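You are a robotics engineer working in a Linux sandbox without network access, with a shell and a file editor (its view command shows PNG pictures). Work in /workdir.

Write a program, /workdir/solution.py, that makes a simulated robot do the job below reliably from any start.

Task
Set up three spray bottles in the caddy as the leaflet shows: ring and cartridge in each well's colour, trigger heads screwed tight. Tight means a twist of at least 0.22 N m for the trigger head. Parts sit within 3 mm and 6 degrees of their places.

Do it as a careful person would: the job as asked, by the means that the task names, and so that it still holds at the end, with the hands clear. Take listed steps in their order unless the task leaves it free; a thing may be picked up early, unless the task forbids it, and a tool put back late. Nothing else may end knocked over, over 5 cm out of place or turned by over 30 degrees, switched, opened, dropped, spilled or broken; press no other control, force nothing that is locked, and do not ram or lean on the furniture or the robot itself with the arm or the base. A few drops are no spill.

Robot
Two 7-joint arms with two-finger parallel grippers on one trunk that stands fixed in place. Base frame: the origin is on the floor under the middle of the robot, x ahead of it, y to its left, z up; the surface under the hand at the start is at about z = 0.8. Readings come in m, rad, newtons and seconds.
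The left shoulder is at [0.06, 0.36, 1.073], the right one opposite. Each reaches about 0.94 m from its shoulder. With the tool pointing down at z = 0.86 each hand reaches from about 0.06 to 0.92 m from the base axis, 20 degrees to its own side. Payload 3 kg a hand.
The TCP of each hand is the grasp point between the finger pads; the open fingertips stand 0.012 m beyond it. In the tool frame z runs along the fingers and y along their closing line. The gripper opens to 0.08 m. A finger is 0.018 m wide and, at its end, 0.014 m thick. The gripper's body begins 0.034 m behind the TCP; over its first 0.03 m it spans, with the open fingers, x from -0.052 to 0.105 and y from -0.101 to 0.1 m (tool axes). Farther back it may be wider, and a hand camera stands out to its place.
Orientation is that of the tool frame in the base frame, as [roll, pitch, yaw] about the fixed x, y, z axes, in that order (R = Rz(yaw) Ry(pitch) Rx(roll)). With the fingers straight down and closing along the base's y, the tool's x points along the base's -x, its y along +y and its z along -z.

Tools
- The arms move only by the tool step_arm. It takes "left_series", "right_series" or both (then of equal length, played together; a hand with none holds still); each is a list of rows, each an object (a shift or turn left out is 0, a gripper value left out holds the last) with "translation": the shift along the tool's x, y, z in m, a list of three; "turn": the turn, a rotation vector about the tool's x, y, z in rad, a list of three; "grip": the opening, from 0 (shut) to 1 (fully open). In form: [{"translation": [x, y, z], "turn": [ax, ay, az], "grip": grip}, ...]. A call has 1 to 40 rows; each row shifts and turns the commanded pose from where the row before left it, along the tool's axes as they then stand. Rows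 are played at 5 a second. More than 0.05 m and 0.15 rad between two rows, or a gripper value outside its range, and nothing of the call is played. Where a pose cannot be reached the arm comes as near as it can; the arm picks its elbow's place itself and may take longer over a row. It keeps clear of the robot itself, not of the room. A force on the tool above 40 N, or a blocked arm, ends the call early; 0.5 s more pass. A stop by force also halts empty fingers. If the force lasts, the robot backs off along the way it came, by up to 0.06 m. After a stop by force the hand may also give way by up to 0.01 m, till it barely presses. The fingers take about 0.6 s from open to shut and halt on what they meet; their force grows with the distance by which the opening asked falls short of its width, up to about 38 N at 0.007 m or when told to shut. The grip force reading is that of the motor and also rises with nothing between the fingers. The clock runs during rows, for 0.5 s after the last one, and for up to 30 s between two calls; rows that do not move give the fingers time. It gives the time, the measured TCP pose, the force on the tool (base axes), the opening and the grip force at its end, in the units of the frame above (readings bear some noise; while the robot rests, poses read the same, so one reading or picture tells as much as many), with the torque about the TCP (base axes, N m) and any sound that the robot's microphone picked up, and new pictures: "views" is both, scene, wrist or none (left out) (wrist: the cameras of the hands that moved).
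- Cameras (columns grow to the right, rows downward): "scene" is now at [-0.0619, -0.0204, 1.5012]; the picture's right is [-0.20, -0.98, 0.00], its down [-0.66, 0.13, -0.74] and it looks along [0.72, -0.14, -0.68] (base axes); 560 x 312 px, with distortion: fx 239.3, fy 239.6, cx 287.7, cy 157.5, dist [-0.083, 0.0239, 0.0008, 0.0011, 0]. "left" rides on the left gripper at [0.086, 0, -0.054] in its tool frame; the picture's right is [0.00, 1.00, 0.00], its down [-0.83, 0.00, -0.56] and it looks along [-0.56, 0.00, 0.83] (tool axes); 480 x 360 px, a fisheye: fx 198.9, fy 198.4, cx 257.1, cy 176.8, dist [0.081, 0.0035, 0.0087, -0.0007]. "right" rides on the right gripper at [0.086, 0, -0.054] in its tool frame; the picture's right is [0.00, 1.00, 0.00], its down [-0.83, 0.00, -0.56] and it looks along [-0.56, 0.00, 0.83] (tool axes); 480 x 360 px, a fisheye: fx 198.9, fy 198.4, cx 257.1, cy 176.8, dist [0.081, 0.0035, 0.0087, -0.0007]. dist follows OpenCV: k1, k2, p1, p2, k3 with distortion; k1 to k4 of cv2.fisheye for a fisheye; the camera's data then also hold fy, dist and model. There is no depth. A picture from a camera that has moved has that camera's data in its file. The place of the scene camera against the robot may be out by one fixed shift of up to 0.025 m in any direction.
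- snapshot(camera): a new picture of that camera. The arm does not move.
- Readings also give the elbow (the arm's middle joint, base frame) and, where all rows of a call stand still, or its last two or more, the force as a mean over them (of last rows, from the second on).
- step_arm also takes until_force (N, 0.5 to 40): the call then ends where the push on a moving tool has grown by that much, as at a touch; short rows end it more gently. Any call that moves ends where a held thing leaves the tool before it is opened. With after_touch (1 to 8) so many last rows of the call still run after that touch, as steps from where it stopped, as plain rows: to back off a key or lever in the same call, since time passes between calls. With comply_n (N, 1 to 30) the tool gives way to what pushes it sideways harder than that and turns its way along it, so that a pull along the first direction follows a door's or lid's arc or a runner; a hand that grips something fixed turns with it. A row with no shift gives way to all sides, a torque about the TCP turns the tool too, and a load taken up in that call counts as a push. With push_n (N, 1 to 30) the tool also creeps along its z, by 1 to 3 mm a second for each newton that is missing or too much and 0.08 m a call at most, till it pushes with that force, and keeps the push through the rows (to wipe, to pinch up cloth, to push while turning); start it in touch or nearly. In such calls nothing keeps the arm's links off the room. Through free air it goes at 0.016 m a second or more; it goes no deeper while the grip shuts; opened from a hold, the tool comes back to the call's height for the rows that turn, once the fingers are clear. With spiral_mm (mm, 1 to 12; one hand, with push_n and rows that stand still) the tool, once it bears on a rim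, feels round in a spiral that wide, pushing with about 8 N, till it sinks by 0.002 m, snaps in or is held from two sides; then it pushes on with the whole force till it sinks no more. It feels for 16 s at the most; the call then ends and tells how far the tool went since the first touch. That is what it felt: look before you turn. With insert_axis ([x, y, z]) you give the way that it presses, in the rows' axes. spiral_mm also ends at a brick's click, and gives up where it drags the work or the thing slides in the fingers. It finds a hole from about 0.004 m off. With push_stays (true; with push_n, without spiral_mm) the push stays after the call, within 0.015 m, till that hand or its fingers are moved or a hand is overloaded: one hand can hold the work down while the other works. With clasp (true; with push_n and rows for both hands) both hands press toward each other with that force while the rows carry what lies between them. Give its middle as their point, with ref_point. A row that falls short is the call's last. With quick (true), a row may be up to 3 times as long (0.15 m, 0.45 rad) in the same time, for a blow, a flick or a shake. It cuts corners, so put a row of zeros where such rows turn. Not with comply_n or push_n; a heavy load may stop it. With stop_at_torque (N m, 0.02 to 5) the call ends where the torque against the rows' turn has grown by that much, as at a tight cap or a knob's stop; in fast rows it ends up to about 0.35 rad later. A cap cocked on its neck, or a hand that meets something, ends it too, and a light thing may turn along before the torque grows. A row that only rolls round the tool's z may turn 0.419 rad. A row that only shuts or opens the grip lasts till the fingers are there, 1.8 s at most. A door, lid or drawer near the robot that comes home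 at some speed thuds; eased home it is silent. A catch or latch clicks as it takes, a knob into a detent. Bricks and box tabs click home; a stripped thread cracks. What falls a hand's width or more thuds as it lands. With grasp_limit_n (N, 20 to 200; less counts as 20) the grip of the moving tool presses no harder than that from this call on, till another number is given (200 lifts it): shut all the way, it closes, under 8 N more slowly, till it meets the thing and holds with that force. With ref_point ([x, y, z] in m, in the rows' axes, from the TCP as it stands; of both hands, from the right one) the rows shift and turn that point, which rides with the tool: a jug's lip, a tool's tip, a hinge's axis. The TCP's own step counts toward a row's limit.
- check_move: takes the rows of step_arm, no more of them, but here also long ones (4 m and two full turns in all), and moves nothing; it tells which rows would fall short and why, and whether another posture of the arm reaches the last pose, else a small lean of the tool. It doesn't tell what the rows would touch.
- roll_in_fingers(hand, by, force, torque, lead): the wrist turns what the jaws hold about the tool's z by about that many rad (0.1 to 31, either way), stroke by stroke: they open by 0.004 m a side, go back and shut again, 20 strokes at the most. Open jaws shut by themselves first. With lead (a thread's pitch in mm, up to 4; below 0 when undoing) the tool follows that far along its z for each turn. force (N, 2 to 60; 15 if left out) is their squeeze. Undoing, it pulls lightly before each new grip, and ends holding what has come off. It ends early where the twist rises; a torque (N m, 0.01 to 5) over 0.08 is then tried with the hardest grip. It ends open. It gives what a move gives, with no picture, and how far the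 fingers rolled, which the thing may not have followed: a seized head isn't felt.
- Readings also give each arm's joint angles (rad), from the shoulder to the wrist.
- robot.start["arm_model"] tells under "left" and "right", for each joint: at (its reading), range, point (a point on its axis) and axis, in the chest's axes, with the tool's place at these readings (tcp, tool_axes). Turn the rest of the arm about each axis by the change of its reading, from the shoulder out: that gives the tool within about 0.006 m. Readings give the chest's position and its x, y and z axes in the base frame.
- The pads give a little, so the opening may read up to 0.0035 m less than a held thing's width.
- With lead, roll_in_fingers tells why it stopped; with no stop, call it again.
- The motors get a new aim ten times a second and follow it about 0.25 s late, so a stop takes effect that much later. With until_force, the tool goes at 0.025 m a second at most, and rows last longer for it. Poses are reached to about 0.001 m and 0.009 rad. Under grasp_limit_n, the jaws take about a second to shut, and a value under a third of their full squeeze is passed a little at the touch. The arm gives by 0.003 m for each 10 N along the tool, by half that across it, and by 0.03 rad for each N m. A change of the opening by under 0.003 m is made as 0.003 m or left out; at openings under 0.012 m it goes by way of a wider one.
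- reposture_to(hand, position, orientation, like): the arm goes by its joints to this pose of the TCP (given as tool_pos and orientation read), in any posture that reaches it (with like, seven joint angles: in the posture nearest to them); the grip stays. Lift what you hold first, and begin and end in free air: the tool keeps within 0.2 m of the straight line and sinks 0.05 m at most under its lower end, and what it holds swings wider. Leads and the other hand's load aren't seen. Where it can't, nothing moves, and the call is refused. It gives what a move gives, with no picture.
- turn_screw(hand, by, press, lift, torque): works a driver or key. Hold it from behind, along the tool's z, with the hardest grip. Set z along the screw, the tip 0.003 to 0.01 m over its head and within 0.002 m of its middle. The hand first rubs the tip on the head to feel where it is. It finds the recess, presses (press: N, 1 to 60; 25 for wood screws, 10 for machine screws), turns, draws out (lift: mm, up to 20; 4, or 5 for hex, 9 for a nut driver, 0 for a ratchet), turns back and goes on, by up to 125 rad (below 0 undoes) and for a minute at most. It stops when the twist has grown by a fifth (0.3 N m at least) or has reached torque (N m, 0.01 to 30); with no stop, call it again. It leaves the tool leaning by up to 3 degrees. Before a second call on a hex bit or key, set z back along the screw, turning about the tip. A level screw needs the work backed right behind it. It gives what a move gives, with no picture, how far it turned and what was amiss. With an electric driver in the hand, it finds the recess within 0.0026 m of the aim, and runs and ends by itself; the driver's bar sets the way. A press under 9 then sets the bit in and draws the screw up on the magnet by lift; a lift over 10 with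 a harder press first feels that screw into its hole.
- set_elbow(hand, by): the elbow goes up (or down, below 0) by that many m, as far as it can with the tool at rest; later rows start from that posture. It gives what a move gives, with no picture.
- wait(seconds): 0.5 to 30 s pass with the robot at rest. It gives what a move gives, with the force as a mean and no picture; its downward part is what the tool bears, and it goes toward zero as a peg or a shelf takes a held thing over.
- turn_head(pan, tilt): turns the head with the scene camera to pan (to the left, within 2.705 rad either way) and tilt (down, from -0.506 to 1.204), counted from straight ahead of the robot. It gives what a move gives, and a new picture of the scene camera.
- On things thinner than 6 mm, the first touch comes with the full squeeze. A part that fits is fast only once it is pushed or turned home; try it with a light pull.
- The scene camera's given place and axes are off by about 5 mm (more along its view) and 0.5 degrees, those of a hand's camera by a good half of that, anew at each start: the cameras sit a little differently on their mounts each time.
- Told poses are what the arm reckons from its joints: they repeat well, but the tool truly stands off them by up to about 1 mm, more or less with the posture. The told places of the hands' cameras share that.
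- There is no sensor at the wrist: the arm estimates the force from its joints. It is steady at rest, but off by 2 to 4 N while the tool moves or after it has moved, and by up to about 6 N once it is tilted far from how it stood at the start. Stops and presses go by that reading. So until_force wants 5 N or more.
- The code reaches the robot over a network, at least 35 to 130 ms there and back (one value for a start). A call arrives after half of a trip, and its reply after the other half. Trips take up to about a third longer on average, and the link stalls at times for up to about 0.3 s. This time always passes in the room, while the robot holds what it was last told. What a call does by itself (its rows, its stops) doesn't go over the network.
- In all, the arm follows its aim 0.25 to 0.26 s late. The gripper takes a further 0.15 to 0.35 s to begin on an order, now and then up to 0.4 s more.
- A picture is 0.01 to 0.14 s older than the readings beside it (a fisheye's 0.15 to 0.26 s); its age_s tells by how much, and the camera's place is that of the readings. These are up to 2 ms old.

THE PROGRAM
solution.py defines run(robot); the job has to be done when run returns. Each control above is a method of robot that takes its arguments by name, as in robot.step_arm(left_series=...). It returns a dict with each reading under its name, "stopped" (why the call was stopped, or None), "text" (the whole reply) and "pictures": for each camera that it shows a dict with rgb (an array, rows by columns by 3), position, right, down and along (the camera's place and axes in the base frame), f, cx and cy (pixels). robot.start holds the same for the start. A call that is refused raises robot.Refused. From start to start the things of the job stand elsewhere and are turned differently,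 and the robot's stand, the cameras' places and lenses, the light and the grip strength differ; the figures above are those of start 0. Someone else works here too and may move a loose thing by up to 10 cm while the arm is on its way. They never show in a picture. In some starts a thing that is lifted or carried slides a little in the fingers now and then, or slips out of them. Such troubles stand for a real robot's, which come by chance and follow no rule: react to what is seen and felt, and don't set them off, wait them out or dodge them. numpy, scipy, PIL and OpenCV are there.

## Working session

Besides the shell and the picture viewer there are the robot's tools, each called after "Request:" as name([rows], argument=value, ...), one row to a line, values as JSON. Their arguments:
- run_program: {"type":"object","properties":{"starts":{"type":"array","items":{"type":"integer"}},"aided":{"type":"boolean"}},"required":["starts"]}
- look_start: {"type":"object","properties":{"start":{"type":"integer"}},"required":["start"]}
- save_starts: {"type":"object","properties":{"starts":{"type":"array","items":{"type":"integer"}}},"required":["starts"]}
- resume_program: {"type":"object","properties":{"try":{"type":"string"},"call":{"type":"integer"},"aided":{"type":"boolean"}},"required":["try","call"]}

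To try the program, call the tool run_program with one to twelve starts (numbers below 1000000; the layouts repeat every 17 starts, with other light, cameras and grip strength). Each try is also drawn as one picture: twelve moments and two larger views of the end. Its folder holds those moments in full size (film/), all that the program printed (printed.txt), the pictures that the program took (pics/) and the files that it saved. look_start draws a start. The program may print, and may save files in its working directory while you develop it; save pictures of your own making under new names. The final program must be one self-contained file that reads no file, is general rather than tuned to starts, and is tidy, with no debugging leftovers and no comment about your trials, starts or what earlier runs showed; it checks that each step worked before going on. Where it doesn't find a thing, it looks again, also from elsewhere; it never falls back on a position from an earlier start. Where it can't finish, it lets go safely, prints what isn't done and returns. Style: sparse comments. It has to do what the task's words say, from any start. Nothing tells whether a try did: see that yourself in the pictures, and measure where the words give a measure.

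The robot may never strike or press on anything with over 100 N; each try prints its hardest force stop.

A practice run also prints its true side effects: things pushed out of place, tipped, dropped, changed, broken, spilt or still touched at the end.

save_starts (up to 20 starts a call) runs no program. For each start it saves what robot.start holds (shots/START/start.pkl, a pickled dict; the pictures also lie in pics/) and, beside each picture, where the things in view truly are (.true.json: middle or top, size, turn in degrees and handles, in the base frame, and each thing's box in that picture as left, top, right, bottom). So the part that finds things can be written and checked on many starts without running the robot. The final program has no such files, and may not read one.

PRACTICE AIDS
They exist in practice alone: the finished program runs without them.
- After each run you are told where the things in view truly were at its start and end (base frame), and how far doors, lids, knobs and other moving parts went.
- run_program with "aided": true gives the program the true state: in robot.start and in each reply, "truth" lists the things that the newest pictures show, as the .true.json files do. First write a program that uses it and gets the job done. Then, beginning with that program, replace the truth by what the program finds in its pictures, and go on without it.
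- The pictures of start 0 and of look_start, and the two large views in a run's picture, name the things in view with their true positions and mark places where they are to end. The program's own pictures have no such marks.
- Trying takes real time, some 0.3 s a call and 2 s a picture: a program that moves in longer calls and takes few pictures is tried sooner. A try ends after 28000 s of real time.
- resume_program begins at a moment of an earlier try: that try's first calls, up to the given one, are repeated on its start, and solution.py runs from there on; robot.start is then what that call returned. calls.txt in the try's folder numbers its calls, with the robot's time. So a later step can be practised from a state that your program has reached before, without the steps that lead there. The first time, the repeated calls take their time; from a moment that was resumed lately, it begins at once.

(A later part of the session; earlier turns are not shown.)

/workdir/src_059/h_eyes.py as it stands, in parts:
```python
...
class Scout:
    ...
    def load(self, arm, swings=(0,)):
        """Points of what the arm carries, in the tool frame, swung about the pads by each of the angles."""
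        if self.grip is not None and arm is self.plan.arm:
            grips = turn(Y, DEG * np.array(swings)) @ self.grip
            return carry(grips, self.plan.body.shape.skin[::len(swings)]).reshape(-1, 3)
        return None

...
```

```bash
cd /workdir; cat hook.py; sed -n 1,24p solution.py; sed -n 228,270p solution.py; sed -n 1415,1560p solution.py; sed -n 1805,1868p solution.py
```

```text
# ======== dev hooks
import os, pickle, time, traceback
np.set_printoptions(suppress=True, linewidth=200, precision=1)
LOG = open("log.txt", "w"); SHOTS = []; STATES = []; CALLS = [0]; JOB = [None]; T0 = time.process_time()
def log(*a): print(f"[{CALLS[0]} {JOB[0].rig.now['clock']:.0f}s c{time.process_time()-T0:.0f}]", *a, file=LOG, flush=True)
class Spy:
    def __init__(s, r): s.r, s.start, s.Refused, s.last = r, r.start, r.Refused, None
    def __getattr__(s, k):
        def f(**a):
            CALLS[0] += 1
            try: s.last = getattr(s.r, k)(**a)
            except s.Refused as e: log("  refused", k, str(e)[:100]); raise
            extra = [l[:110] for l in s.last["text"].split("\n") if "sound" in l or "heard" in l]
            if "passed its limit" in (s.last["stopped"] or ""): log("  FORCE", [f.name for f in traceback.extract_stack()[-7:-1]], str(a)[:200], s.last["text"][:900].replace("\n", " "))
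            if "spiral_mm" in a: log("  spiral", s.last["text"][:300].replace("\n", " "))
            if s.last["stopped"] or extra: log("  stop:", k, (s.last["stopped"] or "")[:90].replace("the force on the tool changed by as much as was asked", "F"), *extra)
            return s.last
        return f
def rel(p): return np.round((p[:3] - JOB[0].scene.board.T[:3, 3]) * 1000).astype(int)
def truth_err(b):
    tr = JOB[0].rig.robot.last.get("truth") or []
    key = {"caddy": "bottle caddy", "board": "bottle caddy board", "bottle": "square bottle", "head": "trigger head"}.get(b.name)
    if b.name == "post": return ""
    tr = [t for t in tr if (t["name"] == key if key else t["name"].startswith(b.name.split()[0]) and t["name"].endswith(b.kind))]
    if not tr: return ""
    t = min(tr, key=lambda t: np.linalg.norm(b.centre - t["centre"]))
    d = (b.centre - t["centre"]) * 1000
    return f"err{d[:2] if b.name == 'board' else d} tilt {lean(b.T)/DEG:.0f}/{t['tilt']} yaw {t['yaw']}"
def diff(a, b):
    return f"{(a[:3, 3] - b[:3, 3]) * 1000} {rotvec(a[:3, :3] @ b[:3, :3].T) / DEG}"
def hook(cls, name):
    def deco(f):
        old = getattr(cls, name); setattr(cls, name, lambda self, *a, **k: f(old, self, *a, **k))
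    return deco
def dump(job):
    sc = job.scene; B = lambda b: (b.name, b.T.copy(), b.moves)
    return dict(call=CALLS[0], board=B(sc.board), fixed=[B(b) for b in sc.fixed], loose=[B(b) for b in sc.loose], zones=sc.zones,
                wells=[(w.place, w.colour, [B(b) for b in w.parts.values()]) for w in sc.wells], mounts=[a.mount.copy() for a in job.arms], seats=[job.rig.seats[a] for a in job.arms])
def undump(d):
    def B(x):
        b = Body(x[0], x[1]); b.moves = x[2]; return b
    fixed = [B(x) for x in d["fixed"]]; sc = Scene(B(d["board"]), fixed[0]); sc.fixed, sc.zones = fixed, d["zones"]
    sc.loose = [B(x) for x in d["loose"]]
    for place, colour, parts in d["wells"]:
        w = Well(sc.caddy, place, colour); w.parts = {b.kind: b for b in map(B, parts)}; sc.wells.append(w)
    return sc
@hook(Rig, "look")
def _(old, self, arm):
    v = old(self, arm); r = self.robot.last; p = dict(r["pictures"][arm.side]); job = JOB[0]
    p["rgb"] = cv2.imencode(".png", np.asarray(p["rgb"]))[1]
    SHOTS.append(dict(picture=p, tool=v.tool, width=self.width(arm), hand=arm.side, seat=self.seats[arm], call=CALLS[0], truth=r.get("truth"), scene=job.scene and dump(job),
                      held=job.held() and (job.plan.body.name, job.grip.copy())))
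    return v
@hook(Job, "choose")
def _(old, self):
    STATES.append(dump(self)); pickle.dump((STATES, SHOTS), open("dev.pkl", "wb"))
    p = old(self); T, P = p.pick @ p.hold, p.place @ p.shut
    log(f"PLAN {p.body.name} {rel(p.body.centre)} -> {p.goal.kind} {rel(p.place[:, 3])} {p.arm.side} cost {p.cost:.0f} rough {p.rough} w{p.width*1000:.0f} o{p.opening*1000:.0f} z{p.hold[2,3]*1000:.0f} tilt {180-lean(T)/DEG:.0f}/{180-lean(P)/DEG:.0f}")
    return p
@hook(Scout, "find_parts")
def _(old, self, *a):
    old(self, *a); sc = self.scene
    log("FOUND", *[f"{b.name[0]}{b.kind[0].upper()}{rel(b.centre)[:2]}t{lean(b.T)/DEG:.0f}:{b.score:.2f}" for b in sc.loose], "missing", sc.missing(), "fixed", len(sc.fixed))
@hook(Scout, "sighted")
def _(old, self, body, views, *a):
    s = old(self, body, views, *a)
    log(f"  track {body.name} #{len(SHOTS)-1} s{s.score:.2f}", f"d{(s.centre - body.centre)[:2]*1000} {rotvec(s.T[:3,:3]@body.T[:3,:3].T)[2]/DEG:.1f}", truth_err(s))
    return s
@hook(Job, "seen_grip")
def _(old, self, view, *a):
    g = old(self, view, *a)
    if g is None: log(f'  grip #{len(SHOTS)-1} NONE', truth_err(self.plan.body.at(view.tool @ self.grip))); return g
    b = self.plan.body.at(view.tool @ g); head = b.kind == "head"
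    log(f"  grip #{len(SHOTS)-1} w{self.rig.width(self.plan.arm)*1000:.1f} s{support(Body('held head', b.T) if head else b,[view],within=1.5):.2f}", f"tube {support(Body('tube', b.T),[view]):.2f}" * (head and a == (True,)), diff(g, self.grip), truth_err(b))
    return g
@hook(Job, "screw")
def _(old, self, well):
    arm = self.plan.arm; h = lambda: wrap(heading((inv(well.seat("head")) @ self.rig.tool(arm) @ self.grip)[:3, 0])) / DEG
    log(f"  SCREW from {h():.1f} z{self.rig.tool(arm)[2,3]:.4f} j7 {self.rig.joints(arm)[6]:.2f}"); r = old(self, well); log(f"  SCREWED to {h():.1f}"); return r
@hook(Job, "enter")
def _(old, self, plan, T, off):
    b = plan.body.at(self.rig.tool(plan.arm) @ self.grip); e = truth_err(b); old(self, plan, T, off)
    log(f"  enter left {(self.rig.tool(plan.arm) - T)[2, 3] * 1000:.1f} w{self.rig.width(plan.arm)*1000:.1f}", e)
@hook(Job, "make_fast")
def _(old, self, well): log("FAST", well.top.name); old(self, well)
@hook(Job, "step")
def _(old, self, doubt):
    try: old(self, doubt)
    except Trouble: raise
    except Exception: log("BUG", traceback.format_exc()); print("BUG"); raise
@hook(Rig, "slide")
def _(old, self, arm, poses, *a, **k):
    r = old(self, arm, poses, *a, **k)
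    if r or apart(self.tool(arm), poses[-1])[0] > 1.5 * MM: log("  slide off", diff(self.tool(arm), poses[-1]), self.read(arm, "wrist_force"))
    return r
@hook(Job, "twist")
def _(old, self, arm, *a, **k):
    r = old(self, arm, *a, **k); log(f"  twist {r[0]/DEG:.0f} z{self.rig.tool(arm)[2,3]:.4f} tq {self.rig.read(arm,'torque')[2]:.2f} w{self.rig.width(arm)*1000:.1f}"); return r
@hook(Job, "tighten")
def _(old, self, arm):
    c = CALLS[0]; r = old(self, arm); log(f"  tighten {r} steps {CALLS[0]-c} tq {self.rig.read(arm,'torque')[2]:.2f}"); return r
_init = Trouble.__init__
def _t(self, *a): _init(self, *a); log("TROUBLE", *a)
Trouble.__init__ = _t
def run(robot):
    spy = Spy(robot)
    if robot.start["clock"] > 1:
        import glob
        name, call = open("/workdir/resume.txt").read().split(); start = pickle.load(open(f"/workdir/runs/{name}/start.pkl", "rb"))
        spy.start = start; job = JOB[0] = Job(spy); job.rig.now = robot.start; CALLS[0] = int(call)
        d = [d for d in pickle.load(open(f"/workdir/runs/{name}/dev.pkl", "rb"))[0] if d["call"] == int(call)][0]
        job.scene = undump(d)
        for arm, m, k in zip(job.arms, d["mounts"], d["seats"]): arm.mount[:] = m; job.rig.seats[arm] = k
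    else:
        start = {k: v for k, v in robot.start.items() if k != "pictures"}; start["pictures"] = {h: {k: v for k, v in p.items() if k != "rgb"} for h, p in robot.start["pictures"].items()}; job = JOB[0] = Job(spy)
    pickle.dump(start, open("start.pkl", "wb"))
    try: job.run(); log("END")
    except Exception: log(traceback.format_exc()); print(traceback.format_exc()[-600:])
    finally: pickle.dump((STATES, SHOTS), open("dev.pkl", "wb"))
"""Sets up three spray bottles in the caddy: bottles, rings, cartridges, then trigger heads."""
import copy
import itertools
import warnings

import cv2
import numpy as np
from scipy.spatial import ConvexHull, cKDTree
from scipy.spatial.transform import Rotation

warnings.filterwarnings("ignore", "Gimbal lock")

MM = 0.001
DEG = np.pi / 180
X, Y, Z = np.eye(3)
COUNTER = 0.800
MAT = COUNTER + 12 * MM
COLOURS = ("red", "green", "blue")
PARTS = ("bottle", "ring", "cartridge", "head")
CHANNEL = {"red": 0, "green": 1, "blue": 2, "white": 3, "dark": 4}


# ---------------------------------------------------------------- poses



POSTS = [np.array([115, y, 0]) for y in (-120, 0, 120)]
WELLS = [np.array([0, y, 39.2]) for y in (100, 0, -100)]
SHAPES = {
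    "bottle": Shape([
        Piece(np.vstack([rounded(24.7, 9.3, 0), rounded(24.7, 9.3, 83.4), rounded(23.6, 8.2, 84.5)]),
              "glass", clear=True),
        Piece(lathe((18, 85.1), (18, 85.6)), "white"),
        Piece(lathe((13.4, 85.1), (13.8, 115.2)), "white", holes=[lathe((11.4, 115.2))])], 4),
    "head": Shape([
        Piece(lathe((1.9, 0), (1.9, 93.3), sides=12), "white"),
        Piece(lathe((17.8, 93.3), (17.8, 111.5)), "white"),
        Piece(lathe((11.6, 111.5), (11.6, 133)), "white"),
        Piece(slab(9.1, (-24.5, 139.6), (-23, 143.6), (-15.4, 151.3), (-8.1, 152.3), (37.2, 154.6), (37.4, 137.7),
                   (12.6, 130.5), (-14.1, 130.7)), "white"),
        Piece(block((37, 50.6), (-6.1, 6.1), (140.2, 152.2)), "grey"),
        Piece(slab(4.7, (23.9, 137.8), (35.4, 137.8), (49, 106), (44.2, 104.6)), "grey")], 4),
    "caddy": Shape([Piece(block((-36, 36), (-144.9, 144.9), (0, 39.2)), "white", creases=True,
                          holes=[square(26, *well) for well in WELLS])], 7),
    "board": Shape([Piece(block((-157.5, 157.5), (-387.4, 387.4), (-0.5, 0)), "dark")]
                   + [piece for post in POSTS for piece in post_pieces(post)], 14),
    "leaflet": Shape([Piece(slab(208, (-96, 2), (51, 2), (55, 267)), "grey", creases=True),
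                      Piece(block((-96, 98), (-208, 208), (0, 2)), "grey")], 12),
    "post": Shape(post_pieces(np.zeros(3))[1:], 2),
    "tube": Shape([Piece(lathe((1.9, 0), (1.9, 93.3)), "grey")], 2),
    "pads": pads_shape(),
}
SHAPES["held head"] = Shape([Piece(lathe((17.8, 93.3), (17.8, 111.5), sides=48), "grey", creases=True)]
                            + SHAPES["head"].pieces[2:], 4)
HANDLES = [Piece(block((-27, 27), (145 * end, 179 * end), (29, 40.5)), "dark") for end in (-1, 1)]
SHAPES["caddy"].skin = np.vstack([SHAPES["caddy"].skin] + [handle.skin(5 * MM) for handle in HANDLES])
SHAPES["caddy"].solids = HANDLES + [Piece(block(x, y, (0, 39.2)), "white") for x, y in (
    *((x, (-145, 145)) for x in ((-36, -26), (26, 36))),
    *(((-36, 36), y) for y in ((-145, -126), (-74, -26), (26, 74), (126, 145))))]
SHAPES["tube"].only(SHAPES["tube"].point[:, 2] < 30 * MM)
SHAPES["board"].skin = MM * np.vstack([lathe(*((14, z) for z in np.linspace(4, 114, 15)), (7, 114), sides=14) + post
                                       for post in POSTS])
for _colour in COLOURS:
    SHAPES[_colour + " ring"] = ring_shape(_colour)
    SHAPES[_colour + " cartridge"] = cartridge_shape(_colour)




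def rows_between(begin, end, step, angle=0.12):
    way, spin = end[:3, 3] - begin[:3, 3], rotvec(begin[:3, :3].T @ end[:3, :3])
    n = int(max(np.linalg.norm(way) / step, np.linalg.norm(spin) / angle)) + 1
    axes = [begin[:3, :3] @ Rotation.from_rotvec(spin * k / n).as_matrix() for k in range(n)]
    return [{"translation": (way @ R / n).tolist(), "turn": (spin / n).tolist()} for R in axes]


def apart(a, b):
    """Distance and angle between two poses."""
    return np.linalg.norm(a[:3, 3] - b[:3, 3]), np.linalg.norm(rotvec(a[:3, :3].T @ b[:3, :3]))


def within(a, b, distance, angle):
    return bool(np.all(np.array(apart(a, b)) < (distance, angle)))


class Rig:
    """The robot's controls and its latest readings."""
    SPAN = 80 * MM

    def __init__(self, robot):
        self.robot, self.now = robot, robot.start
        self.arms = [Arm(side, robot.start) for side in ("right", "left")]
        self.seats = {arm: inv(self.tool(arm)) @ camera_pose(robot.start["pictures"][arm.side]) for arm in self.arms}

    def read(self, arm, name):
        return np.array(self.now[f"{arm.side}_{name}"])

    def tool(self, arm):
        return pose(self.read(arm, "tool_pos"), Rotation.from_euler("xyz", self.read(arm, "orientation")).as_matrix())

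    def joints(self, arm):
        return self.read(arm, "joint angles")

    def width(self, arm):
        return float(self.read(arm, "gripper_width"))

    def play(self, arm, rows, **options):
        """Plays the rows; tells why they were stopped, if they were."""
        for k in range(0, len(rows), 40):
            self.now = self.robot.step_arm(**{arm.side + "_series": rows[k:k + 40]}, **options)
            if self.now["stopped"]:
                return self.now["stopped"]
        return None

    def slide(self, arm, poses, steps=40 * MM, **options):
        """Moves the tool straight from pose to pose, in rows as long as the steps."""
        legs = zip([self.tool(arm), *poses], poses, np.broadcast_to(steps, len(poses)))
        return self.play(arm, [row for leg in legs for row in rows_between(*leg)], **options)

    def grip(self, arm, opening):
        if abs(self.width(arm) - opening) > 2 * MM:
            self.play(arm, [{"grip": float(opening / self.SPAN)}])

    def shut(self, arm):
        """Shuts the fingers, again if a jolt has halted them."""
        if all(self.play(arm, [{"grip": 0.0}]) for _ in range(3)):
            raise Trouble(f"the {arm.side} fingers cannot shut")

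    def swing(self, arm, q, T=None):
        """Goes straight through joint space to the posture, whose exact pose may be given."""
        begin = self.joints(arm)
        goal, length = arm.forward(q[None])[0][0] if T is None else T, abs(q - begin).max()
        if length < 1.8 and self.reposture(arm, q, goal):
            stopped = self.now["stopped"]
        elif length < 0.4:
            stopped = self.slide(arm, [*arm.forward(np.linspace(begin, q, 5)[1:-1])[0], goal], until_force=15)
            stopped = stopped or not within(self.tool(arm), goal, 8 * MM, 3 * DEG) and "it falls short"
        else:
            self.swing(arm, (begin + q) / 2)
            return self.swing(arm, q, T)
        if stopped:
            raise Trouble(f"the {arm.side} arm did not get there ({stopped})")

    def reposture(self, arm, q, T):
        try:
            self.now = self.robot.reposture_to(hand=arm.side, position=T[:3, 3].tolist(), like=q.tolist(),
                                               orientation=Rotation.from_matrix(T[:3, :3]).as_euler("xyz").tolist())
        except self.robot.Refused:
            return False
        return True

    def pause(self, seconds):
        self.now = self.robot.wait(seconds=seconds)

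    def look(self, arm):
        self.pause(0.5)
        picture = self.robot.snapshot(camera=arm.side)["pictures"][arm.side]
        return View(picture, self.tool(arm), self.width(arm), self.seats[arm], arm.mount)


# ---------------------------------------------------------------- what is where

NAMES = ["bottle"] * 3 + ["head"] * 3 + [f"{colour} {kind}" for kind in ("ring", "cartridge") for colour in COLOURS]
SEAT = {"bottle": 4 * MM, "ring": 86.4 * MM, "cartridge": 70.2 * MM, "head": 9 * MM}
MOUTH = {"bottle": 37 * MM, "ring": 30 * MM, "cartridge": 32 * MM, "head": 105 * MM, "post": 110.5 * MM}
THREAD_TURN, THREAD_TRAVEL = 617 * DEG, 5 * MM  # of a head, from the first touch till it is tight
CARTRIDGE_DROP = 14 * MM
LEAFLET_SIDE = [(-0.25, 0.25), (0.4, 1), (-1, 0.26)]


class Well:
    """A well of the caddy, its colour, and the parts that sit in it."""

    def __init__(self, caddy, place, colour):
        self.caddy, self.place, self.colour, self.parts = caddy, place, colour, {}
        self.unsure = False  # the top part has yet to be pressed home or screwed tight
        self.turn_left = 0.0  # the least that its head has yet to be turned

    def seat(self, kind):
        T = self.caddy.T @ pose(self.place * (MM, MM, 0) + SEAT["bottle"] * Z)
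        if "bottle" in self.parts:
            T[:3, 3] = self.parts["bottle"].T[:3, 3]
        return T if kind == "bottle" else T @ shift(Z, SEAT[kind]) @ turn(Z, np.pi * (kind == "head"))

    @property
    def top(self):
        return list(self.parts.values())[-1] if self.parts else None

    def put(self, body, unsure):
        self.parts[body.kind], self.unsure = body, unsure

    def name(self, kind):
        return f"{self.colour} {kind}" if kind in ("ring", "cartridge") else kind


class Scene:
    def __init__(self, board, caddy):
        self.board, self.caddy = board, caddy
        self.fixed, self.loose, self.wells, self.zones = [caddy], [], [], [LEAFLET_SIDE]
        self.daring = 0.0  # up to 1, for a part that is hard to get: less margin round low things, and holds askew

    def seated(self):
        return [part for well in self.wells for part in well.parts.values()]

    def bodies(self, *but):
        return [body for body in self.fixed + self.seated() + self.loose if body not in but]

    def missing(self):
        names = list(NAMES)
        for body in self.seated() + self.loose:
            names.remove(body.name)
        return names

        shown = head.score > 0.4 and in_view(head, nearest_views(head, views), others) > 1.5
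        return [head] if shown and standing(head) and apart(head.T, place)[0] < 25 * MM else []

    def sighted(self, body, views, slack, whole=None):
        """A copy of the body, which may be part of a whole, fitted to the views from where it was."""
        others = [other for other in [self.scene.board] + self.scene.bodies() if other not in (body, whole)]
        others += [held.at(views[0].tool @ self.grip) for held in self.held()]
        seen = body.at(body.T)
        fit([seen], views, slack, COARSE, others)
        seen.score = support(seen, views, others)
        return seen

    def track(self, body, views, slack=FLAT, share=1.0):
        """The body's corrected pose, or None if the views do not show it. A head may prove to face the other way."""
        seen = self.sighted(body, views, slack)
        for _ in range(2 if body.kind == "head" else 0):
            turned = self.sighted(body.at(seen.T @ turn(Z, np.pi)), views, slack, body)
            if turned.score < seen.score + 0.08:
                break
            seen = turned
        return seen.T if seen.score > share * body.shape.enough else None

    def sits(self, body, views):
        """Whether the views show the part on its seat."""
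        def tones(view, tone, *profile):
            uv = view.project(carry(body.T, MM * lathe(*profile)))[:, None]
            return sample(view.tones[..., :4], uv)[:, 0, CHANNEL[tone]] * sample(view.valid, uv)[:, 0]

        if body.kind == "ring":
            return any(np.percentile(tones(view, body.name.split()[0], (19.5, 10)), 70) > 0.25 for view in views)
        if body.kind == "cartridge":  # a dark hole in a light flange
            return any(tones(view, "white", (0, 47), (1.5, 47), (3, 47)).min()
                       < 0.55 * np.percentile(tones(view, "white", (9.5, 48.8)), 20) for view in views)
        T = self.track(body, views, SEATED if body.kind == "bottle" else FLAT, 0.8) if views else None
        return T is not None and apart(T, body.T)[0] < 4 * MM

    def check_well(self, well, views):
        """Takes the well's top part off the record if it is not there, and puts a missing one on it that is."""
        if "head" in well.parts and well.unsure:
            del well.parts["head"]
            well.unsure = False
        if self.scene.stage() == "head" and "head" not in well.parts:
            for head in self.upright_head(shift(Z, THREAD_TRAVEL) @ well.seat("head"), views):
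                well.put(head, True)
        if "head" in well.parts:
            return
        if well.top and not self.sits(well.top, nearest_views(well.top, views)):
            del well.parts[well.top.kind]
            well.unsure = False
        kind = PARTS[len(well.parts)]
        body = Body(well.name(kind), well.seat(kind))
        if kind != "head" and body.name in self.scene.missing() and self.sits(body, nearest_views(body, views)):
            well.put(body, True)


# ---------------------------------------------------------------- the job

IN_HAND = np.array([0.4 * MM, 0.15 * MM, 3 * MM, 0.1 * DEG, 0.3 * DEG, 0.15 * DEG])
SWUNG = np.array([0.01 * MM, 0.01 * MM, 0.01 * MM, 1 * DEG, 1 * DEG, 1 * DEG])
COLLAR_ON = 24 * MM  # above its seat; from there on the thread may catch, and a head would lift its bottle
EASY = 24
TIGHT = 0.42
PATIENCE = 10  # troubles in a row, with no part set up between them
```

```bash
cd /workdir; ls *.md *.txt 2>/dev/null; grep -l -i "ease_back\|unwind\|square_up\|turn back\|relax" src_*/i_job.py final_*.py 2>/dev/null | head; ls -d runs/*/dev.pkl | sed 's/_start.*//' | sort | uniq -c | tail -20
cat > t94.py <<'E'
import pickle,glob,numpy as np,os
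n=0
for f in sorted(glob.glob('runs/0[3-5]*/dev.pkl'))[::-1]:
    if os.path.getsize(f)<5e6: continue
    try: S,H=pickle.load(open(f,'rb'))
    except Exception as e: continue
    if not H or not H[-1]['truth']: continue
    if n==0:
        for t in H[-1]['truth']:
            if t['name'] in('square bottle','bottle caddy','trigger head'): print(t)
    out=[]
    for h in H[-1:]:
        tr=h['truth']; out.append(([t['yaw'] for t in tr if t['name']=='bottle caddy'],[t['yaw'] for t in tr if t['name']=='square bottle'],[t['yaw'] for t in tr if t['name']=='trigger head']))
    print(f,out); n+=1
    if n>=22: break
E
timeout 100 python3 t94.py; grep -h "SCREWED\|tighten" runs/056_start26[5-9]/log.txt | head -40
```

```text
m14.txt
m4.txt
o1.txt
resume.txt
      6 runs/023
      6 runs/026
      1 runs/027
      8 runs/029
     10 runs/032
      6 runs/037
      1 runs/040
      1 runs/041
      8 runs/042
      1 runs/043
     12 runs/044
      1 runs/045
      4 runs/047
     12 runs/048
     12 runs/049
      1 runs/050
      1 runs/051
      3 runs/055
      1 runs/058
      1 runs/x271/dev.pkl
{'name': 'square bottle', 'centre': [0.635, -0.229, 0.874], 'size': [0.05, 0.05, 0.116], 'yaw': -5.0, 'tilt': 0, 'foot_top_z': [0.816, 0.932]}
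{'name': 'square bottle', 'centre': [0.635, -0.129, 0.874], 'size': [0.05, 0.05, 0.116], 'yaw': -96.0, 'tilt': 0, 'foot_top_z': [0.816, 0.932]}
{'name': 'square bottle', 'centre': [0.634, -0.329, 0.874], 'size': [0.05, 0.05, 0.116], 'yaw': 175.0, 'tilt': 0, 'foot_top_z': [0.816, 0.932]}
{'name': 'trigger head', 'centre': [0.621, -0.229, 0.904], 'size': [0.036, 0.076, 0.156], 'yaw': -91.0, 'tilt': 0, 'foot_top_z': [0.826, 0.982]}
{'name': 'trigger head', 'centre': [0.621, -0.329, 0.904], 'size': [0.036, 0.076, 0.156], 'yaw': -91.0, 'tilt': 0, 'foot_top_z': [0.826, 0.982]}
{'name': 'trigger head', 'centre': [0.622, -0.129, 0.904], 'size': [0.036, 0.076, 0.156], 'yaw': -93.0, 'tilt': 0, 'foot_top_z': [0.826, 0.982]}
{'name': 'bottle caddy', 'centre': [0.635, -0.229, 0.833], 'size': [0.359, 0.072, 0.041], 'yaw': -90.0, 'tilt': 0, 'foot_top_z': [0.812, 0.853]}
runs/055_start260/dev.pkl [([-90.0], [-5.0, -96.0, 175.0], [-91.0, -91.0, -93.0])]
runs/055_start257/dev.pkl [([-90.0], [174.0, -6.0, 84.0], [-92.0, -92.0, -92.0])]
runs/055_start253/dev.pkl [([-90.0], [-5.0, 84.0, 178.0], [-97.0, -86.0, -92.0])]
runs/050_start220/dev.pkl [([-90.0], [89.0, 90.0, -2.0], [-78.0, -85.0, -86.0])]
runs/049_start229/dev.pkl [([-90.0], [-5.0, -5.0, -95.0], [-91.0, -89.0, -92.0])]
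runs/049_start228/dev.pkl [([-90.0], [84.0, -96.0, 84.0], [-89.0, -91.0, -88.0])]
runs/049_start227/dev.pkl [([-91.0], [84.0, -6.0, 174.0], [-91.0, -91.0, -88.0])]
runs/049_start226/dev.pkl [([-90.0], [-5.0, -95.0, 175.0], [-89.0, -89.0, -89.0])]
runs/049_start225/dev.pkl [([-90.0], [-96.0, 85.0, -94.0], [-89.0, -91.0, -86.0])]
runs/049_start224/dev.pkl [([-90.0], [-95.0, 85.0, -95.0], [-90.0, -88.0, -91.0])]
runs/049_start223/dev.pkl [([-90.0], [174.0, -5.0, 85.0], [-90.0, -91.0, -91.0])]
runs/049_start222/dev.pkl [([-91.0], [-96.0, -96.0, 174.0], [-88.0, -91.0, -90.0])]
runs/049_start221/dev.pkl [([-90.0], [-5.0, -95.0, 175.0], [-91.0, -90.0, -91.0])]
runs/049_start220/dev.pkl [([-90.0], [89.0, 85.0, 0.0], [-91.0, -83.0, -90.0])]
runs/049_start219/dev.pkl [([-90.0], [-5.0, 85.0, 175.0], [-88.0, -88.0, -90.0])]
runs/049_start218/dev.pkl [([-90.0], [85.0, -6.0, -95.0], [-88.0, -91.0, -90.0])]
runs/048_start217/dev.pkl [([-90.0], [85.0, -5.0, -5.0], [-93.0, -89.0, -92.0])]
runs/048_start216/dev.pkl [([-90.0], [-5.0, -90.0, -90.0], [-43.0, -88.0, 72.0])]
runs/048_start215/dev.pkl [([-90.0], [-5.0, 84.0, 175.0], [-90.0, -91.0, -89.0])]
runs/048_start214/dev.pkl [([-90.0], [-1.0, -5.0, 0.0], [-64.0, 0.0, -91.0])]
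runs/048_start213/dev.pkl [([-90.0], [180.0, 0.0, -5.0], [-90.0, 6.0, -83.0])]
runs/048_start212/dev.pkl [([-90.0], [-5.0, -5.0, -95.0], [-88.0, -94.0, -90.0])]grep: runs/056_start26[5-9]/log.txt: No such file or directory
```

```bash
cd /workdir; grep -h "SCREW\|tighten\|twist" runs/055_start257/log.txt | head -60; grep -h "tighten" runs/04[89]*/log.txt runs/055*/log.txt | awk '{print $5,$7,$9}' | sort | uniq -c | sort -k4 | tail -70 | tr '\n' ';'; cat resume.txt; grep -n "SCREW from" runs/055_start257/log.txt; grep -n "PLAN head" runs/055_start257/log.txt
```

```text
[285 539s c43]   SCREW from -102.8 z0.9795 j7 -1.04
[286 543s c43]   twist 171 z0.9779 tq -0.10 w18.2
[289 554s c43]   twist 180 z0.9700 tq -0.10 w21.1
[292 565s c43]   twist 180 z0.9678 tq -0.16 w20.8
[295 573s c43]   twist 48 z0.9673 tq 0.07 w21.1
[296 577s c43]   twist 48 z0.9672 tq -0.07 w21.1
[299 581s c43]   tighten True steps 3 tq 0.74
[299 581s c43]   SCREWED to -13.7
[340 670s c47]   SCREW from -103.2 z0.9807 j7 -1.20
[341 674s c47]   twist 180 z0.9795 tq -0.24 w18.2
[344 684s c47]   twist 180 z0.9701 tq -0.01 w21.1
[347 694s c47]   twist 180 z0.9690 tq -0.03 w21.1
[350 703s c47]   twist 38 z0.9674 tq 0.02 w20.8
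[351 707s c47]   twist 47 z0.9673 tq -0.15 w21.1
[354 711s c47]   tighten True steps 3 tq 0.62
[354 711s c47]   SCREWED to -12.8
[419 846s c57]   SCREW from -103.1 z0.9787 j7 -0.84
[420 850s c57]   twist 160 z0.9772 tq -0.09 w18.9
[423 861s c57]   twist 179 z0.9713 tq -0.18 w21.1
[426 872s c57]   twist 180 z0.9695 tq -0.01 w20.8
[429 880s c57]   twist 39 z0.9689 tq -0.05 w21.1
[432 883s c57]   tighten False steps 3 tq 0.16
[433 884s c57]   twist 22 z0.9678 tq -0.12 w21.1
[434 889s c57]   twist 41 z0.9680 tq 0.10 w21.1
[435 890s c57]   tighten True steps 1 tq 0.46
[435 890s c57]   SCREWED to -9.9
      1 False 4 -0.02;      1 False 1 -0.03;      1 False 2 -0.03;      1 False 1 -0.04;      1 False 3 -0.04;      1 False 1 -0.05;      1 False 1 -0.06;      1 False 1 -0.07;      2 False 1 -0.08;      1 False 1 -0.09;      1 False 1 -0.10;      1 False 1 -0.14;      1 False 2 0.01;      1 False 2 0.05;      1 False 3 0.05;      1 False 2 0.06;      1 False 3 0.06;      1 False 3 0.07;      1 False 4 0.07;      2 False 2 0.08;      2 False 2 0.09;      1 False 3 0.10;      1 False 3 0.12;      1 False 3 0.13;      1 False 3 0.16;      1 True 2 0.43;      1 True 1 0.44;      1 True 2 0.45;      1 True 3 0.45;      1 True 2 0.46;      1 True 3 0.46;      2 True 1 0.46;      1 True 1 0.47;      1 True 3 0.47;      1 True 3 0.48;      2 True 1 0.48;      3 True 2 0.48;      1 True 2 0.49;      1 True 3 0.49;      1 True 4 0.49;      1 True 2 0.50;      2 True 3 0.50;      1 True 1 0.51;      2 True 3 0.52;      3 True 2 0.52;      1 True 1 0.53;      1 True 2 0.53;      1 True 3 0.54;      1 True 2 0.55;      1 True 1 0.56;      1 True 4 0.56;      2 True 2 0.57;      1 True 5 0.58;      4 True 2 0.58;      2 True 2 0.60;      1 True 2 0.61;      1 True 3 0.62;      3 True 2 0.62;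      2 True 3 0.63;      1 True 2 0.64;      1 True 3 0.65;      2 True 2 0.65;      1 True 3 0.66;      2 True 2 0.66;      1 True 3 0.67;      1 True 3 0.68;      1 True 3 0.74;      1 True 2 0.76;      1 True 2 0.78;      1 True 2 0.87;x271 48081:[285 539s c43]   SCREW from -102.8 z0.9795 j7 -1.04
112:[340 670s c47]   SCREW from -103.2 z0.9807 j7 -1.20
151:[419 846s c57]   SCREW from -103.1 z0.9787 j7 -0.84
2:[46 66s c25] PLAN head [152 -35  25] -> mat [  31 -247   39] right cost 17 rough True w4 o17 z19 tilt 3/7
66:[242 454s c39] PLAN head [ -47 -258   24] -> post [ 115 -120    4] right cost 4 rough False w36 o45 z103 tilt 16/85
74:[265 496s c42] PLAN head [ 102 -116   81] -> well [-35   0  18] right cost 1 rough False w21 o44 z149 tilt 0/0
95:[303 588s c44] PLAN head [ -68 -394   25] -> post [ 115 -120    4] right cost 9 rough False w36 o45 z103 tilt 23/85
103:[322 629s c46] PLAN head [ 103 -112   81] -> well [ -34 -100   18] right cost 3 rough False w21 o44 z149 tilt 0/0
126:[358 718s c51] PLAN head [ 115 -165   25] -> mat [-153 -187   39] right cost 9 rough True w12 o20 z146 tilt 14/16
134:[375 754s c52] PLAN head [-104 -246   24] -> post [ 115 -120    4] right cost 4 rough False w36 o45 z103 tilt 16/85
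143:[398 803s c55] PLAN head [ 102 -116   81] -> well [-34 100  18] right cost 3 rough False w21 o44 z149 tilt 0/0
```

```bash
cd /workdir; python3 -m py_compile solution.py && echo compiles; for s in 280 281 282 283 284 285 286 287 288 289 290 293; do cmp -s solution.py runs/059_start$s/solution.py || echo "differs $s"; done; grep -n -i "open(\|pickle\|truth\|import os\|/workdir\|start [0-9]\|trial" solution.py
```

```text
compiles
```

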